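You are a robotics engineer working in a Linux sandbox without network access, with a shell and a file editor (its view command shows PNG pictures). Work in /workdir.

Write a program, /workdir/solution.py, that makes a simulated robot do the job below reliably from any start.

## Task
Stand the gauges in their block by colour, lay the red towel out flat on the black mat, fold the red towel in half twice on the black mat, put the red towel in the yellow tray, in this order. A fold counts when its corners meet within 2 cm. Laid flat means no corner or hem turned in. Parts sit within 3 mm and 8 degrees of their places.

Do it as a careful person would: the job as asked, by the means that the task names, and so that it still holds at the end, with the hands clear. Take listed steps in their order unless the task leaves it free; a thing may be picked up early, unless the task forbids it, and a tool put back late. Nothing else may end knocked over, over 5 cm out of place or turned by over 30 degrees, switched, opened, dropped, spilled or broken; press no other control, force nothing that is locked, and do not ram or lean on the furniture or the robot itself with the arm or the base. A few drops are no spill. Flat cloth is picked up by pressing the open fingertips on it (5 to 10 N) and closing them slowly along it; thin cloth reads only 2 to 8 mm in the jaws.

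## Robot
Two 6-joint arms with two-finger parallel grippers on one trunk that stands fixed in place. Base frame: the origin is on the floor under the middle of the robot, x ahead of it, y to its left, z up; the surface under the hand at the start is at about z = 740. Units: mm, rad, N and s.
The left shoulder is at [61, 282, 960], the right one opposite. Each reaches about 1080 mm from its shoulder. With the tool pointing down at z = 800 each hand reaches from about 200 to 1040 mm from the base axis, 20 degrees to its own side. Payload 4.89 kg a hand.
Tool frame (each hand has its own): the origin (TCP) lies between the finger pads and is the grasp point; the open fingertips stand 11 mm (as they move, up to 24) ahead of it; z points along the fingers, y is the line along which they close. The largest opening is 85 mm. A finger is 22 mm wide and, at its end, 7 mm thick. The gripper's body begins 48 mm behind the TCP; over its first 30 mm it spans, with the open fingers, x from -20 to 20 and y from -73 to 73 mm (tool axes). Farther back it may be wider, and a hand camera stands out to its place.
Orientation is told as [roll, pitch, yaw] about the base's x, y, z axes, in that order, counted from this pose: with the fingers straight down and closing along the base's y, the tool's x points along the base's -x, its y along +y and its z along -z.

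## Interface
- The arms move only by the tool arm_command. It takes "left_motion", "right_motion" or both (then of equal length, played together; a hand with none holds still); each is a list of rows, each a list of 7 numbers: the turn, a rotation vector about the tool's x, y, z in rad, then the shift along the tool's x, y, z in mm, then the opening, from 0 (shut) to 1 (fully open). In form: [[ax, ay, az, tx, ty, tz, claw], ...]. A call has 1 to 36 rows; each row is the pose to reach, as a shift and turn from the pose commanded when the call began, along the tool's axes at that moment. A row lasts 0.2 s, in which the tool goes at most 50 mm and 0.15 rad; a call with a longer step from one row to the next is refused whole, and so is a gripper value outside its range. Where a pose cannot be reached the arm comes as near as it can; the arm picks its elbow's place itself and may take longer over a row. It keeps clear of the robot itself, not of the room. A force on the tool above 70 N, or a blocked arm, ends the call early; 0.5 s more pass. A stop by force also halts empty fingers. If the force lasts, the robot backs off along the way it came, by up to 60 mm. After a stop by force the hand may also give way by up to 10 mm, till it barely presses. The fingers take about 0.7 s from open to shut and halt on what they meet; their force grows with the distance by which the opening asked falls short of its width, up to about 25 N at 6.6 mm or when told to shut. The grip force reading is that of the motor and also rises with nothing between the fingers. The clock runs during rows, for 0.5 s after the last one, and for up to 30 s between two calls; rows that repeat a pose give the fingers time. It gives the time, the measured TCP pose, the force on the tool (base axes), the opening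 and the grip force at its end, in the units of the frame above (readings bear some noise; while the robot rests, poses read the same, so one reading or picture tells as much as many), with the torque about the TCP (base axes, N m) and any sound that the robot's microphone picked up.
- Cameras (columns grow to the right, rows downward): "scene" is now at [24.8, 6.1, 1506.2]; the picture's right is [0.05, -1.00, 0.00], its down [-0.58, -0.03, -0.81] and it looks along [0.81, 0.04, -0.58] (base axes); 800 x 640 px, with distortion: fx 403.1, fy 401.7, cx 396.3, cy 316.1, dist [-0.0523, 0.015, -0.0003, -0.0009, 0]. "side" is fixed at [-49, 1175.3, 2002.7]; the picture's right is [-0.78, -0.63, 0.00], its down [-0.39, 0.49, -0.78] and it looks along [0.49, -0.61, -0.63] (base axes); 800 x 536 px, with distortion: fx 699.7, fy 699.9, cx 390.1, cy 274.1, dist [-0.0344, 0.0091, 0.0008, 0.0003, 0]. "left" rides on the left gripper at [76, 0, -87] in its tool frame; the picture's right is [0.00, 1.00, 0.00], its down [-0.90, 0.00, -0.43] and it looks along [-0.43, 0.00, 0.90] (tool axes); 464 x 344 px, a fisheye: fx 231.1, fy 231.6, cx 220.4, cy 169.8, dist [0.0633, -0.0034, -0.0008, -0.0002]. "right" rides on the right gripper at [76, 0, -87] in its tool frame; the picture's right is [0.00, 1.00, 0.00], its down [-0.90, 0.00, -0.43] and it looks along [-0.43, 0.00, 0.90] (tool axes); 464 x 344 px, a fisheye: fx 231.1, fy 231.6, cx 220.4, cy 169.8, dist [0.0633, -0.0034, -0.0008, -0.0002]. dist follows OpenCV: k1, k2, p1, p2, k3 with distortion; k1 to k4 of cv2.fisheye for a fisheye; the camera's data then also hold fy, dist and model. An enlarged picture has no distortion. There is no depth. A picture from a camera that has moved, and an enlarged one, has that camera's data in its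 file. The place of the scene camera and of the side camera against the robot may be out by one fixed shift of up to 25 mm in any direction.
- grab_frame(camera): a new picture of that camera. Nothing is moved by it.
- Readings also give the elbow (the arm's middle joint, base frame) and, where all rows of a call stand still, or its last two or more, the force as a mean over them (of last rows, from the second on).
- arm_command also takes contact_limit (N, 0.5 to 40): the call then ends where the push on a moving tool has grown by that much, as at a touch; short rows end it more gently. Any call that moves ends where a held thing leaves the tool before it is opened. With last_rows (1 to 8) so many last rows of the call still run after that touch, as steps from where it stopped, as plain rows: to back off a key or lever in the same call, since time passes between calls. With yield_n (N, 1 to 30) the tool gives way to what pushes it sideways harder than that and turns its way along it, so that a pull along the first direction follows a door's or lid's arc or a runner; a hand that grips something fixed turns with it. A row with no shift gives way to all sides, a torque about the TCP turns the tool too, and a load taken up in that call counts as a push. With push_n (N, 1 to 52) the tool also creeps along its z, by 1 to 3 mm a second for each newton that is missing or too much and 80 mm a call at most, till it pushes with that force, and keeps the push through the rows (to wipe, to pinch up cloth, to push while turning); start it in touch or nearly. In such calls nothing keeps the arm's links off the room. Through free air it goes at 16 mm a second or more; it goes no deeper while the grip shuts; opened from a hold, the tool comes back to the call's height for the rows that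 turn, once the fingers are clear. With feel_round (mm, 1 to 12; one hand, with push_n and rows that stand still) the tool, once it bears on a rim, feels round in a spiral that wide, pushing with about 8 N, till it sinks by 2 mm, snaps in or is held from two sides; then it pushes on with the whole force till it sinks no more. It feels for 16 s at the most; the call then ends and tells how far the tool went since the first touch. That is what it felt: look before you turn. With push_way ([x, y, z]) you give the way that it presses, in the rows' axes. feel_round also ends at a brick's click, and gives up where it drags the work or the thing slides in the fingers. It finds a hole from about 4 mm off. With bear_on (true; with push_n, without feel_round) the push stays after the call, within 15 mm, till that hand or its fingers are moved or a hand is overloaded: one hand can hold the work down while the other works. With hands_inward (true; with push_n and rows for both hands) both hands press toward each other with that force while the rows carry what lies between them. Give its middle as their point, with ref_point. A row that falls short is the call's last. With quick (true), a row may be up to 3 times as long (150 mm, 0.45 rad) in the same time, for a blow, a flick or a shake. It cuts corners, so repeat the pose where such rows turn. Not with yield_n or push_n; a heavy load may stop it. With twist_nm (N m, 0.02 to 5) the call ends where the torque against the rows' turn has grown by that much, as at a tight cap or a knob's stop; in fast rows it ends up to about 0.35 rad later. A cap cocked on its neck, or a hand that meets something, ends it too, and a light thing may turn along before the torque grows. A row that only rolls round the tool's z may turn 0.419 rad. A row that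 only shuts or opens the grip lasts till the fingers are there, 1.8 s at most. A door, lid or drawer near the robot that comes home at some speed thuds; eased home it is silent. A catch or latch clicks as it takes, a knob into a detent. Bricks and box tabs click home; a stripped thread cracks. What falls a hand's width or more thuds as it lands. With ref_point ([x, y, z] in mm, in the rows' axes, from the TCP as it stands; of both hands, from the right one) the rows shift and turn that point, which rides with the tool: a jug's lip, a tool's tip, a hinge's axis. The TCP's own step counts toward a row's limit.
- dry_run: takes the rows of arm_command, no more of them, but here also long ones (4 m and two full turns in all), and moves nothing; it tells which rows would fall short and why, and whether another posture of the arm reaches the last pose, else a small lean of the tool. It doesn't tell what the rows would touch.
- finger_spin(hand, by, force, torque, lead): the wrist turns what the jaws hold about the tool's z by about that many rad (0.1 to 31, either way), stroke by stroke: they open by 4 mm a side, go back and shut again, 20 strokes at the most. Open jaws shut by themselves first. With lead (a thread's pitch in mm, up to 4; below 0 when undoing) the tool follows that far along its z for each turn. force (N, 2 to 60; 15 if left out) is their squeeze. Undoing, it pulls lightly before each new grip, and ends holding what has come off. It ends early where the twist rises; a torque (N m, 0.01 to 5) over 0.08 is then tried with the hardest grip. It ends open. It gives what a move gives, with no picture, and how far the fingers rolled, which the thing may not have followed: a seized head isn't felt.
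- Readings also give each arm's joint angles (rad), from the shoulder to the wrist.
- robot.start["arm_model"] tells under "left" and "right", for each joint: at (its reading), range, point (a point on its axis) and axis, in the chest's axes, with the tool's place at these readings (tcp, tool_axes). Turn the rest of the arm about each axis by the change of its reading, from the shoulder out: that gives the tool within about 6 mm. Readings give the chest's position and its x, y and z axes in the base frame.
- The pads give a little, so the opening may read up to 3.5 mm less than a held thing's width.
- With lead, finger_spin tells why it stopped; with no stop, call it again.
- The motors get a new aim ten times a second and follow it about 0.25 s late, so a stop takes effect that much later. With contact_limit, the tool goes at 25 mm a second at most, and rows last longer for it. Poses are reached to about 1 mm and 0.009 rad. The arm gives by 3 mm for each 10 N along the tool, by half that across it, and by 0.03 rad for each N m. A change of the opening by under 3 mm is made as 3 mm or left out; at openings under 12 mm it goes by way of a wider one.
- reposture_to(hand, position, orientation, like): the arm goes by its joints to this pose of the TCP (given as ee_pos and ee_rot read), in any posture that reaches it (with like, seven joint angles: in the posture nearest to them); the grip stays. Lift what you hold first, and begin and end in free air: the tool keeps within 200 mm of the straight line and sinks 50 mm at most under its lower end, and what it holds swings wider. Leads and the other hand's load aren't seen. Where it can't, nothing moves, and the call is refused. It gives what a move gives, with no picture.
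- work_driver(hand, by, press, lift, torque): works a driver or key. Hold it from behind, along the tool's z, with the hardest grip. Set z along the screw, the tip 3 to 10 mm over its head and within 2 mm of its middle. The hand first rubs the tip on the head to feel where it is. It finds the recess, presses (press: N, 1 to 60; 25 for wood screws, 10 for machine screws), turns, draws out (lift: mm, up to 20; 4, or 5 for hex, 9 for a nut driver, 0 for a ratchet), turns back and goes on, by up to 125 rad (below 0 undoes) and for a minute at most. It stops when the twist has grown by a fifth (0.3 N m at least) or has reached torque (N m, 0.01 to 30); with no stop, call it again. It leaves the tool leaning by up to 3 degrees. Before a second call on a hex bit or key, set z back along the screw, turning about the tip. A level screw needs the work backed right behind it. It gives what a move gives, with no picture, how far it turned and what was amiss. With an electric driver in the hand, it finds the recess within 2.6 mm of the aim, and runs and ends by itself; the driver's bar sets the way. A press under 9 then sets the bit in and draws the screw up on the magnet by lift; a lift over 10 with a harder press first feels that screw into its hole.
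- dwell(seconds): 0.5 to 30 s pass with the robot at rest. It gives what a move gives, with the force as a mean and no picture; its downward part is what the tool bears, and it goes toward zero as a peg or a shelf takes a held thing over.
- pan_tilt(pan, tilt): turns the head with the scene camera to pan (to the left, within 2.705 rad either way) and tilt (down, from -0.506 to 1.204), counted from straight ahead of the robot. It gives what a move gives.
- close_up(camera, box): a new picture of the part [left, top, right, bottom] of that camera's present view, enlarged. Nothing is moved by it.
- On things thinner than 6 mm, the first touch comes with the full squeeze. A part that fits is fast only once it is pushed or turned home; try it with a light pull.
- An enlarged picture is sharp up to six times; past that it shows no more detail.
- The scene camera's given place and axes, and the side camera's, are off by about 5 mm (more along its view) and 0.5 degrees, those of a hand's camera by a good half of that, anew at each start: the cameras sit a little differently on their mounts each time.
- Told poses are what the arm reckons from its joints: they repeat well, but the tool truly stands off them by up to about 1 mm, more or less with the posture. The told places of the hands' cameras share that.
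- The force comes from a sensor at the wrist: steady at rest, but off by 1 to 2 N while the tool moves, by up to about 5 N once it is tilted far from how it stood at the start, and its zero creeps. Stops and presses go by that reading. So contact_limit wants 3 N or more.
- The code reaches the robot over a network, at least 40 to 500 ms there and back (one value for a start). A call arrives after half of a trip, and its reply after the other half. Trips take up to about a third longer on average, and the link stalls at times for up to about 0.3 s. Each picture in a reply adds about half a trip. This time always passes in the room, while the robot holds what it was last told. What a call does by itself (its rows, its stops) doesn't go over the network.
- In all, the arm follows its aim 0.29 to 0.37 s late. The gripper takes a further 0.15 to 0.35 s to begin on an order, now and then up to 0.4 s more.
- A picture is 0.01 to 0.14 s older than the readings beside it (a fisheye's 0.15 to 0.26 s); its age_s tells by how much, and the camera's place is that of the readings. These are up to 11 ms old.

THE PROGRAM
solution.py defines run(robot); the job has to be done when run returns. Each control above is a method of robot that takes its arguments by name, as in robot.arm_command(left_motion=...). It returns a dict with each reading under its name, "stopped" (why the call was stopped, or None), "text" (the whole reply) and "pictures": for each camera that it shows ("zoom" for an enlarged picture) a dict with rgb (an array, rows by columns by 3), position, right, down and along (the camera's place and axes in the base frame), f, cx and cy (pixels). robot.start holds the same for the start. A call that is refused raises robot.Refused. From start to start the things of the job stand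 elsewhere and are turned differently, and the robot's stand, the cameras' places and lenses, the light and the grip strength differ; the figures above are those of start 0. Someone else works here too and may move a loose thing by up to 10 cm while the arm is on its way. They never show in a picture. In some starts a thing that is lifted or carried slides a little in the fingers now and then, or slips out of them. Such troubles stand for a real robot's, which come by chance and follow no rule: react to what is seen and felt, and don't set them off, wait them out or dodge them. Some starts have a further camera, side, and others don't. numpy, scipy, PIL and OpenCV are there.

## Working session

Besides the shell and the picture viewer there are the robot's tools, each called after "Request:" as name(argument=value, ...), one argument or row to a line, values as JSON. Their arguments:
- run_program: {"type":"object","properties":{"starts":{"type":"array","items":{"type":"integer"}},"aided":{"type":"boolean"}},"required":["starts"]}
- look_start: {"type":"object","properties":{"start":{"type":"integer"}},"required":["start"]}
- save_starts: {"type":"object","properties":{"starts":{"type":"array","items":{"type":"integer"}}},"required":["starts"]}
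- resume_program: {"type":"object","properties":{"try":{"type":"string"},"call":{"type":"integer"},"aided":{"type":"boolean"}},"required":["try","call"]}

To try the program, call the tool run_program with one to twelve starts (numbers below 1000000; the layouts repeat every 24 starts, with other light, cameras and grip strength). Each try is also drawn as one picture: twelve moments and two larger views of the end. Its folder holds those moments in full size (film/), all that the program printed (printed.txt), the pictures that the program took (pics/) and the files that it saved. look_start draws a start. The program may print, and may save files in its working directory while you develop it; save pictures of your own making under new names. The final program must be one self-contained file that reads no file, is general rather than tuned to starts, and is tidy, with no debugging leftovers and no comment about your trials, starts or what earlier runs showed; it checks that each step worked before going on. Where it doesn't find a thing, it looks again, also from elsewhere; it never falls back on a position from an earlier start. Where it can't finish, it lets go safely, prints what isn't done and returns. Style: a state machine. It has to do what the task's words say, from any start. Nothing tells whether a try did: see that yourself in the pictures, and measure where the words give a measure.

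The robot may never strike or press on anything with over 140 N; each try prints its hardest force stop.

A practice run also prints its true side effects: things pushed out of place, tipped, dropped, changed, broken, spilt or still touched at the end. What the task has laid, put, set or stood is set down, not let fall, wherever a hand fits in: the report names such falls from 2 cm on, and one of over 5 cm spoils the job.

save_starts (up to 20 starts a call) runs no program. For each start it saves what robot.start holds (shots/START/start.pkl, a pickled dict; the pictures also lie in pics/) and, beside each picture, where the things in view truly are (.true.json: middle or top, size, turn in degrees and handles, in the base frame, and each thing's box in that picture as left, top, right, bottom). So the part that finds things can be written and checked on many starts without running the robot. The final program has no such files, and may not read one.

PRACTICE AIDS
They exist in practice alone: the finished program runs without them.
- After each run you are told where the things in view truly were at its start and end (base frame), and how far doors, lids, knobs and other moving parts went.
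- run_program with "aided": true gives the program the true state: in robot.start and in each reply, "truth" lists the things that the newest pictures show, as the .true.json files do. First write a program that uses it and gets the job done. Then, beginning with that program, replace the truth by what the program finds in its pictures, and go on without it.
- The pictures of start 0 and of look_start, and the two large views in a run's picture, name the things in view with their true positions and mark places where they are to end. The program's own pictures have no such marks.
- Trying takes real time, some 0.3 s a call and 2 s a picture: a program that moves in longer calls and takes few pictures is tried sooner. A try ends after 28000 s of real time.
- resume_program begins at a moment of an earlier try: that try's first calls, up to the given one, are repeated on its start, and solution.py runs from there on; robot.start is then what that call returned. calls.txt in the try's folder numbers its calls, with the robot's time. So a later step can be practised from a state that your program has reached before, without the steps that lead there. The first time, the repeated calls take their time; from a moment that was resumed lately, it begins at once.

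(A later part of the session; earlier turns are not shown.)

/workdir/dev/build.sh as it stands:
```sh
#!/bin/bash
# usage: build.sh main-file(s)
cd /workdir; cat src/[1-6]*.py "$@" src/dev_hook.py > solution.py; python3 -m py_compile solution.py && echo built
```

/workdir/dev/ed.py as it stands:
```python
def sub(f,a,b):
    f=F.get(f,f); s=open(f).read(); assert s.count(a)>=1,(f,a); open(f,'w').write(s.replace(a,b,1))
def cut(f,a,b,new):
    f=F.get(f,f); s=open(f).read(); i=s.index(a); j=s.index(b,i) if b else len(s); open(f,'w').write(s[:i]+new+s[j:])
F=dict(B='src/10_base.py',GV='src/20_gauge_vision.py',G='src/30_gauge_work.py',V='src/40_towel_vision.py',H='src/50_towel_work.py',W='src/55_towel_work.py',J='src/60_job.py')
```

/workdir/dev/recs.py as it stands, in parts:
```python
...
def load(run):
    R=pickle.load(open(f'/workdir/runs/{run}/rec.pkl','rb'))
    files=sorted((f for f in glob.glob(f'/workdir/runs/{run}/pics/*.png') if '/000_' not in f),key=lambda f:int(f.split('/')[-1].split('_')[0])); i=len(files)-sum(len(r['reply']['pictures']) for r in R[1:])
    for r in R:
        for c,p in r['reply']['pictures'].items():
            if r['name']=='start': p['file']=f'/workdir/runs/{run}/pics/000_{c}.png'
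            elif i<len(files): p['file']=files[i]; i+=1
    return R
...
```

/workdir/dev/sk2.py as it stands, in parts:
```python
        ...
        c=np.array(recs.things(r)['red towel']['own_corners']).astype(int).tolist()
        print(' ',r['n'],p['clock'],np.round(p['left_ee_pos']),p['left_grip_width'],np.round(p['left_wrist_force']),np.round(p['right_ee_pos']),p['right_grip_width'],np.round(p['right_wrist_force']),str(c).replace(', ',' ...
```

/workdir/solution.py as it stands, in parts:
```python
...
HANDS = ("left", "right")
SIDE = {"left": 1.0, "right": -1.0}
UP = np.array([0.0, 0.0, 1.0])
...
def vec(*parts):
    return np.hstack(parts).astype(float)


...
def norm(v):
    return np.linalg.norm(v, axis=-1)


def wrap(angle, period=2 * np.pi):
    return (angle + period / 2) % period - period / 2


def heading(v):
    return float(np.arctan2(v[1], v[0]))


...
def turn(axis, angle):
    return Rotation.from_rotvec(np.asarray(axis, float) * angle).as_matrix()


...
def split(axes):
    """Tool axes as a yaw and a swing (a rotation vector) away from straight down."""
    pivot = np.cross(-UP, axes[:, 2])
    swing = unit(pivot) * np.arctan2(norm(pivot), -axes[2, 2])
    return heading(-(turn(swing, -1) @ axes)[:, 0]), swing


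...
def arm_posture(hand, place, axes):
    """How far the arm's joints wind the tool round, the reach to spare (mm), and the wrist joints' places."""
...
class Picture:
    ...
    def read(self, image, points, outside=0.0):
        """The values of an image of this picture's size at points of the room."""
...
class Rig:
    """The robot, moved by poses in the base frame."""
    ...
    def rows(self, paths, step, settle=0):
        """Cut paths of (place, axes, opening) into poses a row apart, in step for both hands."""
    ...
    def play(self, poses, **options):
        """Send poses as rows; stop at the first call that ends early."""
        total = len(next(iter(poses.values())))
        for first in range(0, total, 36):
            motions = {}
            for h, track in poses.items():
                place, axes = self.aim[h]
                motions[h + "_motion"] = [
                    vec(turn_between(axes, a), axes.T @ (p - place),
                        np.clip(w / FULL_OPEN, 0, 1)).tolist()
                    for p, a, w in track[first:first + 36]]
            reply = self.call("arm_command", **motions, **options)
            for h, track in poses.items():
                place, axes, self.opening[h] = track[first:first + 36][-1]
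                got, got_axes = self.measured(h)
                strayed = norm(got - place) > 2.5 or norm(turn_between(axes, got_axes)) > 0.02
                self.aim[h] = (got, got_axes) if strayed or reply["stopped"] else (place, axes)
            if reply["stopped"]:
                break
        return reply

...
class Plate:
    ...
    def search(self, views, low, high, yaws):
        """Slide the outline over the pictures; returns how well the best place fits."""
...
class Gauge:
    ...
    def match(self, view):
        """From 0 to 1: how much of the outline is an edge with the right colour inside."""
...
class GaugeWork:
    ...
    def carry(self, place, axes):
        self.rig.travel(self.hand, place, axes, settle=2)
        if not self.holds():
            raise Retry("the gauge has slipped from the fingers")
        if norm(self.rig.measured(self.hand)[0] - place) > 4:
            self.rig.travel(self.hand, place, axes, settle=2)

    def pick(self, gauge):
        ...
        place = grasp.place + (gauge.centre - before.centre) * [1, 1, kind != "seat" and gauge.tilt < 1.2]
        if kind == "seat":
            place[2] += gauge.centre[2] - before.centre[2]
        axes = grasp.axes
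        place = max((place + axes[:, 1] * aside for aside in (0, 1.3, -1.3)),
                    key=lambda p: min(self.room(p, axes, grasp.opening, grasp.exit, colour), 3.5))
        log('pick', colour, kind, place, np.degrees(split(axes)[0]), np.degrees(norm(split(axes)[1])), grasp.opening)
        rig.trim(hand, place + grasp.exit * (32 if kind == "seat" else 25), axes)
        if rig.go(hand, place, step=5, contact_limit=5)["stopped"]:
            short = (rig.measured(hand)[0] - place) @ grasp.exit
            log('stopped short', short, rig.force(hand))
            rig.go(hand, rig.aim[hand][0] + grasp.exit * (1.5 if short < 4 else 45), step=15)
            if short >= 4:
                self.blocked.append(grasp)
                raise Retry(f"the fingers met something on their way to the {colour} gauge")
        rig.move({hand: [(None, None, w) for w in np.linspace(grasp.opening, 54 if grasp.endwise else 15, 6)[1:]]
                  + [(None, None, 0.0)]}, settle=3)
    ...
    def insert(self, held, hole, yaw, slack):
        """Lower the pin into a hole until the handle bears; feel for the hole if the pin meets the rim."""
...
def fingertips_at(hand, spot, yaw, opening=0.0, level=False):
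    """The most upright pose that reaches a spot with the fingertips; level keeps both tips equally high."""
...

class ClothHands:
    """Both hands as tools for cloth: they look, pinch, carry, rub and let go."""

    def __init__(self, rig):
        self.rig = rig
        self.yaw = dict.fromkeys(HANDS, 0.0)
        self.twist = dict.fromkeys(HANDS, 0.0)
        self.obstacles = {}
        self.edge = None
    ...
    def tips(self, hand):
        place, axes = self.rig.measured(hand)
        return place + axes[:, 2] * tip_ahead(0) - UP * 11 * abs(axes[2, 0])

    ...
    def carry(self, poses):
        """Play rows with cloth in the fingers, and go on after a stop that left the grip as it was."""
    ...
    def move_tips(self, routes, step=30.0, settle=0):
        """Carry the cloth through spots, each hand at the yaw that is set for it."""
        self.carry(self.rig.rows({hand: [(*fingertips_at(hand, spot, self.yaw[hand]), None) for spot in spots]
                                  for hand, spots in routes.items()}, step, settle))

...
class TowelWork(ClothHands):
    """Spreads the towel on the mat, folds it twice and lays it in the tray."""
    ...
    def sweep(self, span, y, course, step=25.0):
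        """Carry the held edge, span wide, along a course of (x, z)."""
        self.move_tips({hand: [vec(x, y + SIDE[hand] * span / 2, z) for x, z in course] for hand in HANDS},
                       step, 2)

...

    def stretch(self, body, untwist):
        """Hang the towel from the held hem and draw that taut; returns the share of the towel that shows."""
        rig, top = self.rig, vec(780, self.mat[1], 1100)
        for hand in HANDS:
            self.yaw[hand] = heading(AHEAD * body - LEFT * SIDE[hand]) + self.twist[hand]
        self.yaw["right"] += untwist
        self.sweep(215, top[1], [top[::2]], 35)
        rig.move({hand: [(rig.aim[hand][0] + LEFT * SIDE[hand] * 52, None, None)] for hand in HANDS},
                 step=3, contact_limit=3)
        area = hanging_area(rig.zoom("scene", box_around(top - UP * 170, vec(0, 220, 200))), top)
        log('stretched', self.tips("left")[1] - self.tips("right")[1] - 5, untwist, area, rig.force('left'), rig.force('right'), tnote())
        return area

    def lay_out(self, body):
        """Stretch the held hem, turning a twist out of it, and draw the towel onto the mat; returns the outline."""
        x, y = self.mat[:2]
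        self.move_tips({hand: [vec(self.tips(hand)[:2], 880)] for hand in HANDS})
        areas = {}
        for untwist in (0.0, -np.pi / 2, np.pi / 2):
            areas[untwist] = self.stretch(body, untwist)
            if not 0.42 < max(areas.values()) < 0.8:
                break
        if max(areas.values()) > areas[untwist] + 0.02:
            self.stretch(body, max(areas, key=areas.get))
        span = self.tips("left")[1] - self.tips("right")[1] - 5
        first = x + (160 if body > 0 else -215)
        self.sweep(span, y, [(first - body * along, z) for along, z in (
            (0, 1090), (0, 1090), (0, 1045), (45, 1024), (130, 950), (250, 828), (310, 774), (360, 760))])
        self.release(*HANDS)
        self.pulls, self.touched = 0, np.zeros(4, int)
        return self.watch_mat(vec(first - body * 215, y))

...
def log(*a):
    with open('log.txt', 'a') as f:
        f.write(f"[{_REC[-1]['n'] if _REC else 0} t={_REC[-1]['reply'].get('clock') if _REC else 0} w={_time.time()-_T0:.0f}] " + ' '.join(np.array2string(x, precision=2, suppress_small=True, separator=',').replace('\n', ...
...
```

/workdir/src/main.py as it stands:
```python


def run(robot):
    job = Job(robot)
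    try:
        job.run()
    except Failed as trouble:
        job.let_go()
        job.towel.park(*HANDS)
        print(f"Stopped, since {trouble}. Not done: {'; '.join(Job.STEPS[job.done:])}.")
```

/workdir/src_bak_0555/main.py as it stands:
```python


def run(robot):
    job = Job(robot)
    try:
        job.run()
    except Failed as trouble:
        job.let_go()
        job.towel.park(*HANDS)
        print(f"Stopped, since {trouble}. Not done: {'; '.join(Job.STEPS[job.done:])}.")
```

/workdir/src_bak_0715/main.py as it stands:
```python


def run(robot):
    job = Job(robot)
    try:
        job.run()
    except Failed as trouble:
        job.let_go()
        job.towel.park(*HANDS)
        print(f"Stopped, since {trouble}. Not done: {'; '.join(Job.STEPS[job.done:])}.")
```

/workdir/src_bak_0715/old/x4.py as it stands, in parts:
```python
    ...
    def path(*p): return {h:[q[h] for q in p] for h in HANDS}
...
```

```bash
cd /workdir; ls tries | tail -30; ls dev
```

```text
b1.py
b2.py
b3.py
brief.py
build.sh
c1.py
calls.py
cat.py
dog.py
e1.py
ed.py
f2.py
f3.py
f4.py
f5.py
f6.py
f7.py
f8.py
fl.py
flat.py
g1.py
g2.py
gb.py
geo.py
h1.py
h2.py
h3.py
h4.py
k1.py
lays.pkl
lg.sh
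m0.png
m1.png
m1.py
m2.py
m3.py
once.py
once2.py
p1.py
pc.py
pg.py
pk.py
pm.py
pq.py
pt.py
q1.py
q2.py
r1.py
r2.py
recs.py
rp.py
seq.py
sh.py
sk.py
sk2.py
sk3.py
sl.py
strip.py
sw.py
t1.py
tl.sh
truths.txt
u1.py
v.png
z.shls: cannot access 'tries': No such file or directory
```

```bash
cd /workdir && ls; ls runs 2>/dev/null | tail -14; d=$(ls -d */047_start96 2>/dev/null); echo $d; ls $d; grep -n "STATE\|RETRY\|carry\|hems\|stretched\|pinched\|ERR" $d/log.txt | cut -c1-260 | sed -n 1,200p | tail -70
```

```text
__pycache__
dev
pics
runs
shots
solution.py
src
src_bak_0115
src_bak_0555
src_bak_0715
src_bak_2045
src_bak_2200
start0
046_start91
046_start92
047_start100
047_start101
047_start79
047_start84
047_start85
047_start86
047_start94
047_start95
047_start96
047_start97
047_start98
047_start99
runs/047_start96
calls.txt
film
film.png
log.txt
pics
printed.txt
rec.pkl
solution.py
104:[181 t=396.0 w=712] pinched [('left', array([800.,  35., 756.]), 1.9)] | [[707,-60,743],[754,102,744],[715,-7,751],[777,-296,753]] 0.37
107:[190 t=430.3 w=851] pinched [('left', array([707.,  12., 755.]), 2.4)] | [[794,66,744],[870,230,744],[693,23,754],[953,-154,756]] 0.57
108:[190 t=430.3 w=851] STATE lay_towel
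109:[194 t=None w=893] stretched 285.80 0.00 0.85 [ 0. ,-2.4,-0.1] [0.6,1.2,0.1] | [[778,-127,819],[795,186,824],[782,189,1096],[780,-134,1082]] 0.06
111:[200 t=None w=953] STATE judge_towel
114:[200 t=None w=953] STATE smooth_towel
118:[206 t=None w=989] STATE judge_towel
121:[206 t=None w=989] STATE smooth_towel
125:[212 t=None w=1024] STATE judge_towel
128:[212 t=None w=1025] STATE smooth_towel
132:[218 t=None w=1059] STATE judge_towel
135:[218 t=None w=1059] STATE smooth_towel
139:[224 t=None w=1093] STATE judge_towel
142:[224 t=None w=1094] STATE open_towel
143:[224 t=None w=1094] hems [(np.float64(1.9), 1, [673.0, -112.0], [983.0, -141.0]), (np.float64(1.2), 1, [1020.0, 186.0], [709.0, 220.0]), (np.float64(1.5), 1, [709.0, 220.0], [673.0, -112.0])]
144:[228 t=557.3 w=1142] pinched [('left', array([1004.,  157.,  752.]), 2.4), ('right', array([723., 188., 756.]), 1.9)] | [[981,-121,743],[1014,168,743],[714,208,743],[693,-84,743]] 0.84
145:[228 t=557.3 w=1142] STATE lay_towel
146:[230 t=561.3 w=1159] carry stopped stopped in row 3 (left hand): the arm was blocked (arm near the other arm); the commanded pose is now the measured one
147:[233 t=None w=1183] stretched 83.81 0.00 0.22 [-1.2,-0.7,-0.4] [0.7,0. ,0.4] | [[1019,-6,743],[999,217,884],[705,125,871],[725,-14,743]] 0.54
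148:[235 t=576.2 w=1225] carry stopped stopped in row 1 (left hand): the arm was blocked (hand on the other arm); the commanded pose is now the measured one
151:[243 t=None w=1259] STATE judge_towel
153:[243 t=None w=1260] STATE open_towel
154:[243 t=None w=1260] hems []
155:[245 t=597.1 w=1269] RETRY a hand did not get to the towel 
156:[246 t=598.9 w=1271] STATE find_towel
158:[250 t=None w=1286] STATE judge_towel
160:[250 t=None w=1286] STATE open_towel
161:[250 t=None w=1286] hems []
162:[254 t=634.1 w=1334] pinched [('right', array([923.,  99., 755.]), 2.9)] | [[931,113,743],[655,77,743],[646,-36,743],[913,49,747]] 0.41
165:[265 t=673.3 w=1455] pinched [('right', array([745.,  24., 759.]), 4.0)] | [[761,-296,741],[813,5,745],[710,14,744],[753,-24,743]] 0.3
168:[276 t=719.2 w=1602] pinched [('right', array([735.,  -1., 757.]), 4.3)] | [[737,23,743],[717,-174,759],[812,-276,747],[735,-89,748]] 0.32
173:[284 t=751.9 w=1715] pinched [('left', array([696.,  14., 755.]), 2.9)] | [[761,-307,751],[762,-16,743],[754,90,750],[716,-92,757]] 0.39
176:[293 t=780.9 w=1817] pinched [('left', array([842.,  70., 754.]), 2.4)] | [[943,-152,753],[886,129,752],[914,238,753],[829,84,752]] 0.33
177:[293 t=780.9 w=1817] STATE lay_towel
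178:[297 t=None w=1845] stretched 228.56 0.00 0.78 [-0.9,-1.3,-0.1] [0.9,0.7,0.3] | [[762,-107,1083],[768,-100,828],[767,190,827],[780,171,1091]] 0.09
179:[300 t=None w=1863] stretched 212.70 -1.57 0.71 [-0.1,-6.3, 0.3] [-0.1, 5.9,-0.1] | [[755,-60,1088],[729,-69,832],[766,182,828],[779,161,1092]] 0.09
180:[303 t=None w=1891] stretched 206.44 1.57 0.72 [-1.7,-5. , 0.4] [0.9,4.9,0.3] | [[804,-93,1088],[796,-95,831],[771,180,826],[779,159,1090]] 0.1
181:[306 t=None w=1915] stretched 231.95 0.00 0.78 [-0.5,-2.1, 0.2] [1.1,1.8,0.1] | [[762,-111,1088],[766,-104,830],[770,187,827],[780,172,1092]] 0.09
183:[312 t=None w=1966] STATE judge_towel
185:[312 t=None w=1966] STATE open_towel
186:[312 t=None w=1966] hems [(np.float64(4.0), -1, [938.0, 184.0], [926.0, -121.0])]
187:[316 t=850.8 w=2031] pinched [('left', array([909., 171., 755.]), 2.9), ('right', array([ 897., -104.,  756.]), 2.4)] | [[634,-106,743],[915,-120,748],[910,189,754],[660,178,743]] 0.8
188:[316 t=850.8 w=2031] STATE lay_towel
189:[320 t=None w=2063] stretched 276.40 0.00 0.83 [-0.1,-2.2, 0. ] [0.5,1.5,0.2] | [[787,-131,823],[794,-128,1086],[781,188,1100],[805,170,832]] 0.07
191:[326 t=None w=2115] STATE judge_towel
194:[326 t=None w=2115] STATE smooth_towel
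198:[332 t=None w=2141] STATE judge_towel
201:[332 t=None w=2141] STATE smooth_towel
205:[338 t=None w=2169] STATE judge_towel
208:[338 t=None w=2170] STATE smooth_towel
212:[344 t=None w=2196] STATE judge_towel
214:[344 t=None w=2196] STATE check_corner
216:[346 t=None w=2201] STATE fold_once
217:[349 t=954.1 w=2235] pinched [('left', array([823., 169., 753.]), 2.4), ('right', array([ 815., -115.,  755.]), 2.4)] | [[671,-136,744],[959,-136,744],[971,189,743],[676,191,743]] 0.89
218:[351 t=962.9 w=2268] halves ERR1=13 | [[569,-121,739],[576,-113,732],[708,183,746],[697,178,743]] 0.49
220:[355 t=None w=2303] once ERR1=13 [[ 698.35, 186.73], [ 566.61,-119.96]] [147.5 ,142.74] 333.79 0.52 | [[569,-122,739],[576,-114,732],[707,183,746],[697,178,743]] 0.5
221:[355 t=None w=2303] STATE fold_again
223:[359 t=1004.2 w=2441] laid ERR2=35 2.90 [0.21,0.78,0.75] [ 0.19, 0.45,-0.06] | [[708,175,776],[709,173,776],[707,183,746],[698,178,743]] 0.26
224:[361 t=1009.1 w=2465] far released ERR2=35 | [[707,175,777],[708,173,776],[707,183,746],[698,178,743]] 0.26
225:[362 t=1011.4 w=2473] unclamped ERR2=30 | [[706,177,772],[704,171,772],[707,183,746],[698,178,743]] 0.26
226:[363 t=1013.9 w=2481] withdrawn ERR2=18 | [[703,182,752],[699,172,755],[708,184,745],[698,178,743]] 0.26
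228:[366 t=None w=2493] STATE judge_packet
229:[366 t=None w=2493] twice ERR2=18 [[858.0, 121.0], [700.0, 187.0], [635.0, 35.0], [788.0, -35.0]] len [171.,172.,165.,168.] gap [4.,5.,3.,3.] bulge 4.53 0.27 | [[703,182,752],[699,172,755],[708,184,745],[698,178,743]] 0.26
230:[366 t=None w=2493] STATE stow_towel
232:[371 t=1041.0 w=2532] pinched [('right', array([779., -11., 754.]), 3.1)] | [[708,177,746],[697,161,749],[710,180,743],[702,174,743]] 0.23
233:[371 t=1041.0 w=2532] regrip 3.10 ERR2=24 | [[708,177,746],[697,161,749],[710,180,743],[702,174,743]] 0.23
234:[372 t=1046.7 w=2560] at rim ERR2=23 | [[799,-83,746],[789,-101,747],[793,-79,743],[788,-88,744]] 0.21
235:[374 t=1052.7 w=2595] in tray ERR2=23 [1058.2 ,-455.58, 763.12] 0.36 [-0.1, 0.2, 1. ] | [[947,-294,750],[939,-312,754],[935,-291,746],[932,-302,746]] 0.24
237:[379 t=None w=2619] STATE check_tray
238:[379 t=None w=2619] stowed ERR2=22 101.75 len [148.,174.,163.,164.] gap [7.,5.,4.,1.] bulge 6.13 0.24
```

```bash
cd /workdir && cat dev/recs.py; cat dev/f8.py | head -30
```

```text
import pickle,glob,sys,cv2,numpy as np
def load(run):
    R=pickle.load(open(f'/workdir/runs/{run}/rec.pkl','rb'))
    files=sorted((f for f in glob.glob(f'/workdir/runs/{run}/pics/*.png') if '/000_' not in f),key=lambda f:int(f.split('/')[-1].split('_')[0])); i=len(files)-sum(len(r['reply']['pictures']) for r in R[1:])
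    for r in R:
        for c,p in r['reply']['pictures'].items():
            if r['name']=='start': p['file']=f'/workdir/runs/{run}/pics/000_{c}.png'
            elif i<len(files): p['file']=files[i]; i+=1
    return R
def pic(r,Picture,c=None):
    p=dict(r['reply']['pictures'][c] if c else next(iter(r['reply']['pictures'].values())))
    p['rgb']=cv2.imread(p['file'])[...,::-1].copy() if p.get('rgb') is None else cv2.imdecode(p['rgb'],1)
    return Picture(p)
def things(r):
    t=r['reply'].get('truth') or []
    t=t.get('things',[]) if isinstance(t,dict) else t
    return {x['name']:x for x in t}
"""which own corners were pinched before the first fold; final roles"""
import sys,re,glob,numpy as np
for run in sys.argv[1:]:
  for f in sorted(glob.glob(f'/workdir/runs/{run}*/log.txt')):
    name=f.split('/')[-2]; s=''; st=''; flat=None
    for l in open(f):
        m=re.search(r'STATE (\w+)',l)
        if m and m[1]!='judge_towel': st=m[1]
        if 'STATE fold_once' in l: break
        m=re.match(r'\[(\d+) [^\]]*\] (outline|pinched|stretched)\b.*\| (\[\[.*\]\])',l)
        if not m: continue
        c=np.array(eval(m[3]),float)
        if m[2]=='pinched':
            for h,t,w in re.findall(r"\('(\w+)', array\((\[.*?\])\), ([\d.]+)\)",l):
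                d=np.linalg.norm((c-eval(t))[:,:2],axis=1); k=d.argmin(); s+=' %s%s'%(h[0].upper(),k if d[k]<45 else '-')+('x' if float(w)<0.5 else '')
        if m[2]=='outline':
            flat=c
            if st=='lay_towel': s+=' lay(%s)'%'/'.join('%d'%z for z in c[:,2]-743)
    if flat is None: continue
    o=np.argsort(-flat[:,1]); L=sorted(o[:2],key=lambda i:flat[i,0]); Rr=sorted(o[2:],key=lambda i:flat[i,0])
    print(name[-2:],s,'| T=%d'%Rr[1],'/'.join('%d'%z for z in flat[:,2]-743))
```

```bash
cd /workdir && cp -r src src_bak_0815 && cat > /tmp/e1.py <<'EOF'
exec(open('dev/ed.py').read())
sub('H','''class ClothHands:''','''def wrist_gap(poses):
    """The least distance between the two arms' wrist joints when the hands are at these poses."""
    left, right = (arm_posture(hand, *poses[hand][:2])[2] for hand in HANDS)
    return norm(left[:, None] - right).min()


class ClothHands:''')
sub('W','''    def stretch(self, body, untwist):''','''    def swing_across(self):
        """Swing a hem that was taken lengthwise most of the way round, so that the arms stay apart."""
        left, right = self.tips("left"), self.tips("right")
        middle, half, angle = (left + right) / 2, (left - right) / 2, wrap(np.pi / 2 - heading(left - right))
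        if abs(angle) > 0.6:
            shift = vec(780, self.mat[1], 1000) - middle
            self.carry(self.rig.rows({hand: [
                (*fingertips_at(hand, middle + shift * share + turn(UP, angle * share) @ half * SIDE[hand],
                                self.yaw[hand] + angle * share), None)
                for share in (0.15, 0.3, 0.45, 0.6)] for hand in HANDS}, 35))

    def stretch(self, body, untwist):''')
sub('W','''        areas = {}
        for untwist''','''        self.swing_across()
        areas = {}
        for untwist''')
EOF
python3 /tmp/e1.py && dev/build.sh src/main.py && cat > dev/wg.py <<'EOF'
"""wrist gaps along the lifts of hems, old way and new way"""
import sys,glob,re,numpy as np,pickle
sys.path.insert(0,'/workdir'); import solution as S
from solution import *
S.log=lambda *a:None
class FakeRig(Rig):
    def __init__(s,now):
        s.now=dict(now); s.aim={h:s.measured(h) for h in HANDS}; s.opening={h:0.0 for h in HANDS}; s.gaps=[]
    def measured(s,h):
        return s.aim[h] if hasattr(s,'aim') else Rig.measured(s,h)
    def play(s,poses,**o):
        for i in range(len(poses['left'])):
            s.gaps.append(wrist_gap({h:poses[h][i] for h in HANDS}))
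        for h in poses: s.aim[h]=poses[h][-1][:2]
        return {'stopped':None}
for f in sorted(sum((glob.glob(f'/workdir/runs/{r}*/log.txt') for r in sys.argv[1:]),[])):
    L=open(f).read().split('\n'); R=None
    my=float(re.search(r'mat \[.*?\] \[\s*[\d.]+,\s*(-?[\d.]+)',' '.join(L))[1])
    for i,l in enumerate(L):
        m=re.match(r'\[(\d+) .*STATE lay_towel',l)
        if not m: continue
        R=R or pickle.load(open(f.replace('log.txt','rec.pkl'),'rb')); n=int(m[1])
        now={}
        for r in R[:n+1]: now.update(r['reply'])
        a=wrap(np.pi/2-heading(np.array(now['left_ee_pos'])-now['right_ee_pos']))
        if abs(a)<0.6: continue
        # the end of the first sweep as it was commanded
        k=n+1
        while R[k]['name']=='arm_command' and 'contact_limit' not in R[k]['args']: k+=1
        end=dict(now)
        for r in R[n+1:k]: end.update(r['reply'])
        out=[]
        for new in (0,1):
            rig=FakeRig(now); T=TowelWork(rig); T.mat=vec(850,my,742)
            T.yaw={h:split(rig.aim[h][1])[0] for h in HANDS}
            g0=wrist_gap(rig.aim)
            try:
                T.move_tips({h:[vec(T.tips(h)[:2],880)] for h in HANDS}); g1=min(rig.gaps); rig.gaps=[]
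                y0=dict(T.yaw)
                if new: T.swing_across()
                T.yaw={h:y0[h]+a for h in HANDS}
                T.sweep(215,my,[(780,1100)],35)
                out.append((round(g0),round(g1),round(min(rig.gaps))))
            except Retry as e: out.append(str(e))
        stops=[r['reply']['stopped'][-90:-45] for r in R[n+1:k] if r['reply'].get('stopped')]
        print(f.split('/')[-2],n,'angle %.2f'%a,np.round(now['left_ee_pos'][:2]),np.round(now['right_ee_pos'][:2]),out,stops)
EOF
python3 dev/wg.py 043 045 046 047 038
```

```text
built
038_start25 58 angle -0.85 [766. -30.] [ 939. -182.] [(177, 177, 180), (177, 177, 185)] []
038_start26 129 angle -1.25 [781. -61.] [ 938. -113.] [(88, 86, 101), (88, 86, 100)] []
038_start27 57 angle -0.99 [698. 115.] [936. -41.] [(223, 223, 218), (223, 223, 233)] []
038_start27 121 angle -0.89 [724. 122.] [935. -50.] [(228, 228, 222), (228, 228, 233)] []
038_start30 58 angle -0.82 [748.  35.] [ 939. -144.] [(215, 213, 212), (215, 213, 215)] []
038_start32 46 angle -1.09 [758. -28.] [ 938. -122.] [(136, 133, 142), (136, 133, 144)] []
038_start35 69 angle -1.03 [693. 114.] [936. -34.] [(218, 218, 216), (218, 218, 232)] []
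038_start38 197 angle -0.95 [736. -96.] [ 941. -243.] [(186, 180, 178), (186, 180, 188)] []
038_start40 150 angle -0.83 [777.   9.] [ 938. -138.] [(173, 174, 182), (173, 174, 183)] []
038_start41 68 angle -0.87 [732.  25.] [ 940. -150.] [(218, 215, 212), (218, 215, 215)] []
038_start41 179 angle -0.89 [759.   5.] [ 939. -141.] [(179, 179, 183), (179, 179, 188)] []
038_start42 185 angle -1.04 [756.  30.] [936. -75.] [(148, 149, 161), (148, 149, 163)] []
038_start45 68 angle -0.73 [760.  13.] [ 941. -191.] [(230, 228, 215), (230, 228, 215)] []
038_start46 58 angle -0.96 [740.  -1.] [ 938. -141.] [(183, 180, 182), (183, 180, 189)] []
038_start46 144 angle -0.68 [787.  69.] [ 940. -120.] [(215, 216, 213), (215, 216, 215)] []
043_start60 189 angle -1.00 [703. -36.] [ 941. -187.] [(214, 205, 195), (214, 205, 214)] []
043_start61 227 angle -1.15 [725. -70.] [ 940. -166.] [(156, 150, 148), (156, 150, 160)] []
043_start61 430 angle -1.48 [652. 116.] [907.  93.] [(108, 115, 152), (108, 115, 164)] []
043_start61 480 angle -1.03 [732. -56.] [ 940. -180.] [(176, 167, 166), (176, 167, 176)] []
043_start61 503 angle -1.58 [ 652. -125.] [ 938. -124.] [(168, 162, 121), (168, 162, 167)] []
043_start62 211 angle -1.13 [ 744. -132.] [ 941. -225.] [(140, 134, 134), (140, 134, 143)] []
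043_start62 234 angle -1.39 [ 636. -176.] [ 938. -231.] [(210, 202, 153), (210, 202, 209)] []
043_start63 197 angle -0.92 [753.  -0.] [ 938. -141.] [(176, 175, 179), (176, 175, 184)] []
043_start64 332 angle -1.00 [710.  11.] [ 939. -137.] [(205, 201, 197), (205, 201, 210)] []
043_start65 193 angle -0.90 [716.  30.] [ 939. -146.] [(228, 222, 213), (228, 222, 215)] []
043_start66 186 angle -0.81 [769.  61.] [ 936. -100.] [(196, 196, 202), (196, 196, 205)] []
043_start66 259 angle -0.93 [722.  68.] [938. -92.] [(213, 212, 212), (213, 212, 220)] []
043_start67 181 angle -0.95 [730.  56.] [938. -93.] [(198, 198, 201), (198, 198, 209)] []
043_start67 279 angle -0.84 [734.  77.] [ 937. -106.] [(225, 225, 217), (225, 225, 220)] []
043_start68 271 angle -0.89 [733.  60.] [ 938. -107.] [(211, 211, 211), (211, 211, 215)] []
043_start68 309 angle -0.96 [746.  -3.] [ 937. -138.] [(173, 173, 176), (173, 173, 182)] []
043_start68 344 angle 1.52 [980. 166.] [684. 150.] [(155, 153, 124), (155, 153, 163)] []
043_start68 416 angle -0.75 [748.  43.] [ 938. -163.] [(236, 236, 215), (236, 236, 215)] []
043_start70 212 angle -0.94 [716.  17.] [ 939. -144.] [(213, 210, 206), (213, 210, 215)] []
043_start71 190 angle -0.88 [727.  37.] [ 938. -138.] [(219, 217, 212), (219, 217, 215)] []
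043_start71 263 angle -0.92 [741.   9.] [ 938. -142.] [(190, 189, 191), (190, 189, 198)] []
045_start72 238 angle -1.02 [738.  -6.] [ 938. -128.] [(169, 167, 169), (169, 167, 176)] []
045_start72 269 angle 1.60 [991. 156.] [695. 165.] [(145, 135, 108), (145, 135, 143)] []
045_start72 363 angle -0.86 [729.  23.] [ 940. -159.] [(225, 221, 213), (225, 221, 215)] []
045_start72 460 angle -0.82 [737.  46.] [ 938. -143.] [(226, 226, 214), (226, 226, 215)] []
045_start72 717 angle -0.85 [776.   4.] [ 938. -139.] [(173, 172, 179), (173, 172, 180)] []
045_start72 780 angle -0.99 [701.  16.] [ 938. -139.] [(213, 212, 204), (213, 212, 215)] []
045_start72 847 angle -0.97 [704.  22.] [ 938. -138.] [(219, 214, 207), (219, 214, 215)] []
045_start72 937 angle -0.94 [726.  25.] [ 938. -131.] [(202, 202, 200), (202, 202, 211)] []
045_start72 1020 angle -0.91 [731.  20.] [ 938. -141.] [(206, 202, 201), (206, 202, 211)] []
045_start72 1119 angle -0.99 [697.  21.] [ 938. -137.] [(219, 216, 207), (219, 216, 215)] []
045_start72 1186 angle -0.98 [704.  23.] [ 939. -136.] [(218, 214, 207), (218, 214, 215)] []
045_start72 1235 angle -0.97 [700.  24.] [ 938. -139.] [(220, 219, 210), (220, 219, 215)] []
045_start72 1409 angle -0.94 [755.   3.] [ 939. -131.] [(170, 170, 175), (170, 170, 180)] []
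045_start72 1501 angle -0.80 [774.  21.] [ 940. -141.] [(191, 191, 195), (191, 191, 199)] []
045_start72 1579 angle -0.77 [779.  37.] [ 938. -128.] [(195, 195, 199), (195, 195, 201)] []
045_start73 214 angle -0.89 [728. -18.] [ 940. -190.] [(216, 210, 204), (216, 210, 215)] []
045_start74 197 angle -0.94 [748.   4.] [ 938. -136.] [(177, 177, 180), (177, 177, 186)] []
045_start75 197 angle -1.08 [715. 118.] [935.  -0.] [(189, 190, 197), (189, 190, 205)] []
045_start76 214 angle -1.04 [699. -41.] [ 940. -181.] [(209, 198, 189), (209, 198, 208)] []
045_start77 195 angle -1.04 [708. -50.] [ 941. -188.] [(202, 192, 185), (202, 192, 201)] []
045_start77 281 angle -0.89 [727. -30.] [ 939. -202.] [(216, 208, 204), (216, 208, 215)] []
045_start77 337 angle -0.85 [737. -28.] [ 941. -206.] [(214, 209, 206), (214, 209, 215)] []
045_start78 247 angle -0.95 [724.  13.] [ 937. -138.] [(198, 196, 195), (198, 196, 205)] []
045_start79 219 angle -0.90 [746.  12.] [ 939. -141.] [(191, 189, 191), (191, 189, 198)] []
045_start79 305 angle -0.85 [758.  13.] [ 939. -146.] [(191, 190, 194), (191, 190, 199)] []
045_start79 328 angle 1.56 [922. 156.] [674. 154.] [(151, 141, 108), (151, 141, 144)] []
045_start79 419 angle -1.03 [705.  15.] [ 938. -125.] [(202, 198, 194), (202, 198, 208)] []
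045_start79 499 angle -0.99 [746.  -7.] [ 937. -132.] [(166, 165, 169), (166, 165, 174)] []
045_start79 617 angle -0.87 [734.  28.] [ 939. -145.] [(217, 213, 211), (217, 213, 215)] []
045_start80 192 angle -0.94 [709.  26.] [ 938. -141.] [(220, 218, 211), (220, 218, 215)] []
045_start81 219 angle -1.02 [699.  10.] [ 938. -137.] [(212, 206, 199), (212, 206, 215)] []
045_start81 341 angle -0.79 [788.   8.] [ 940. -142.] [(175, 174, 183), (175, 174, 183)] []
045_start81 399 angle -0.89 [737.  14.] [ 939. -150.] [(205, 202, 201), (205, 202, 210)] []
045_start81 472 angle -0.87 [740.  28.] [ 938. -140.] [(207, 206, 205), (207, 206, 214)] []
045_start81 538 angle -0.88 [727.  33.] [ 939. -143.] [(221, 218, 213), (221, 218, 215)] []
045_start81 814 angle -0.80 [763.  22.] [ 939. -150.] [(201, 201, 204), (201, 201, 209)] []
045_start81 896 angle -0.99 [707.  13.] [ 938. -138.] [(208, 205, 200), (208, 205, 214)] []
045_start81 985 angle -0.78 [776.  22.] [ 940. -142.] [(191, 191, 197), (191, 191, 200)] []
045_start82 174 angle -1.01 [699.  14.] [ 938. -137.] [(212, 209, 202), (212, 209, 215)] []
045_start82 238 angle -0.99 [737.  -4.] [ 938. -136.] [(174, 174, 176), (174, 174, 183)] []
045_start82 261 angle 1.51 [920. 148.] [650. 132.] [(172, 165, 127), (172, 165, 169)] []
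045_start93 199 angle -0.82 [772. -49.] [ 939. -206.] [(182, 178, 180), (182, 178, 185)] []
046_start79 219 angle -1.08 [685.   7.] [ 938. -127.] [(207, 205, 195), (207, 205, 215)] []
046_start81 197 angle -0.91 [754.   4.] [ 938. -140.] [(180, 179, 182), (180, 179, 187)] []
046_start81 226 angle 1.54 [970. 165.] [675. 156.] [(162, 157, 123), (162, 157, 166)] []
046_start83 201 angle -1.01 [700. 108.] [936. -40.] [(216, 216, 215), (216, 216, 229)] []
046_start84 210 angle -0.91 [754. -42.] [ 941. -188.] [(181, 175, 177), (181, 175, 183)] []
046_start84 239 angle 1.48 [960. 115.] [670.  88.] [(153, 153, 136), (153, 153, 168)] []
046_start84 306 angle -0.98 [739. -53.] [ 940. -188.] [(178, 172, 172), (178, 172, 181)] []
046_start85 214 angle -1.07 [698. -35.] [ 940. -168.] [(200, 196, 186), (200, 196, 205)] []
046_start87 174 angle -0.87 [724.  32.] [ 939. -148.] [(226, 222, 213), (226, 222, 215)] []
046_start88 270 angle -0.96 [746.  -3.] [ 938. -137.] [(173, 173, 176), (173, 173, 182)] []
046_start88 299 angle 1.53 [978. 169.] [682. 156.] [(157, 151, 123), (157, 151, 161)] []
046_start89 213 angle -0.63 [778.  82.] [ 937. -138.] [(246, 246, 215), (246, 246, 215)] []
046_start90 185 angle -1.05 [698.  58.] [938. -79.] [(205, 203, 201), (205, 203, 214)] []
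046_start91 184 angle -0.97 [705.  68.] [937. -89.] [(217, 216, 212), (217, 216, 220)] []
046_start91 262 angle -1.00 [749.  34.] [937. -86.] [(164, 164, 172), (164, 164, 176)] []
046_start91 293 angle 1.64 [978. 213.] [682. 234.] [(169, 158, 111), (169, 158, 161)] []
046_start91 363 angle -0.81 [760.  60.] [ 938. -108.] [(207, 206, 209), (207, 206, 214)] []
046_start92 174 angle -1.01 [693.  18.] [ 937. -136.] [(216, 216, 206), (216, 216, 215)] []
047_start100 226 angle -1.10 [701. -53.] [ 938. -173.] [(187, 182, 174), (187, 182, 192)] []
047_start101 187 angle -0.99 [730. -58.] [ 940. -196.] [(185, 177, 176), (185, 177, 187)] []
047_start79 200 angle -0.64 [795.  46.] [ 940. -150.] [(216, 216, 214), (216, 216, 215)] []
047_start79 223 angle 1.50 [908. 167.] [653. 148.] [(161, 159, 123), (161, 159, 162)] []
047_start79 321 angle -0.78 [763.  41.] [ 938. -134.] [(205, 205, 208), (205, 205, 214)] []
047_start79 412 angle -0.89 [753.  10.] [ 938. -140.] [(186, 185, 188), (186, 185, 194)] []
047_start84 190 angle -0.94 [712. -26.] [ 940. -193.] [(219, 212, 204), (219, 212, 215)] []
047_start85 202 angle -1.01 [699. -36.] [ 940. -189.] [(217, 208, 197), (217, 208, 215)] []
047_start94 208 angle -0.93 [716.  17.] [ 939. -149.] [(217, 213, 208), (217, 213, 215)] []
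047_start96 190 angle -1.00 [707.  12.] [ 938. -137.] [(205, 204, 199), (205, 204, 214)] []
047_start96 228 angle 1.68 [997. 158.] [723. 188.] [(120, 120, 94), (120, 120, 124)] [': the arm was blocked (arm near the other arm']
047_start98 205 angle -1.42 [708. -81.] [ 937. -116.] [(129, 116, 113), (129, 116, 129)] []
047_start98 241 angle -1.54 [634. 119.] [910. 109.] [(117, 124, 155), (117, 124, 172)] []
047_start99 186 angle -0.91 [712. 130.] [936. -43.] [(232, 232, 223), (232, 232, 233)] []
```

```bash
cd /workdir && cat > dev/st.py <<'EOF'
import sys,glob,re,pickle,collections
C=collections.Counter()
for f in sorted(sum((glob.glob(f'/workdir/runs/{r}*/rec.pkl') for r in sys.argv[1:]),[])):
    for r in pickle.load(open(f,'rb')):
        s=r['reply'].get('stopped')
        if s: C[(re.sub(r'[-\d.]+','#',s)[:200], tuple(sorted(k for k in r['args'] if 'motion' not in k)))]+=1
for k,v in C.most_common(): print(v,k)
EOF
python3 dev/st.py 043 045 046 047; grep -h "carry stopped" runs/04[3-7]*/log.txt | cut -c1-200; cat runs/047_start96/printed.txt; grep -h RETRY runs/04[3-7]*/log.txt | sed 's/.*RETRY//' | sort | uniq -c | sort -rn | cut -c1-150
```

```text
520 ("stopped in row # (left hand): the force on the tool changed by as much as was asked; the commanded pose now lies on the row's line, as far along as the tool got", ('contact_limit',))
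138 ("stopped in row # (right hand): the force on the tool changed by as much as was asked; the commanded pose now lies on the row's line, as far along as the tool got", ('contact_limit',))
31 ('stopped in row # (left hand): it sank and bears again, or is held from two sides; the commanded pose is now the measured one', ('feel_round', 'push_n', 'push_way'))
26 ('stopped in row # (right hand): the held thing left the tool; the commanded pose is now the measured one', ())
8 ('stopped in row # (left hand): the held thing left the tool; the commanded pose is now the measured one', ())
8 ('stopped in row # (right hand): the held thing left the tool; the commanded pose is now the measured one', ('bear_on', 'push_n'))
7 ('stopped in row # (left hand): the held thing left the tool; the commanded pose is now the measured one', ('bear_on', 'push_n'))
1 ('stopped in row # (right hand): the held thing left the tool; the commanded pose is now the measured one', ('contact_limit',))
1 ('stopped in row # (left hand): the arm was blocked (arm near the other arm); the commanded pose is now the measured one', ())
1 ('stopped in row # (left hand): the arm was blocked (hand on the other arm); the commanded pose is now the measured one', ())
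1 ('stopped in row # (left hand): the force on the tool passed its limit at # N (the readings are from after the stop) (hand on the other arm); the commanded pose is now the measured one', ())
1 ('stopped in row # (right hand): the force on the tool passed its limit at # N (the readings are from after the stop) (hand on the other arm); the commanded pose is now the measured one', ())
[230 t=561.3 w=1159] carry stopped stopped in row 3 (left hand): the arm was blocked (arm near the other arm); the commanded pose is now the measured one
[235 t=576.2 w=1225] carry stopped stopped in row 1 (left hand): the arm was blocked (hand on the other arm); the commanded pose is now the measured one
     24  the towel has slipped from the fingers 
     19  the fingers did not catch the towel 
      8  the fingers met something on their way to the black gauge 
      5  a hand did not get to the towel 
      4  the tray is not in clear view 
      4  the gauge has slipped from the fingers 
      3  the red gauge is no longer where it was 
      3  the halves do not lie evenly 
      3  the black gauge has moved 
      1  the orange gauge is no longer where it was 
      1  the fingers did not close on the red gauge 
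      1  the fingers did not close on the blue gauge 
      1  the blue gauge did not go into its hole 
```

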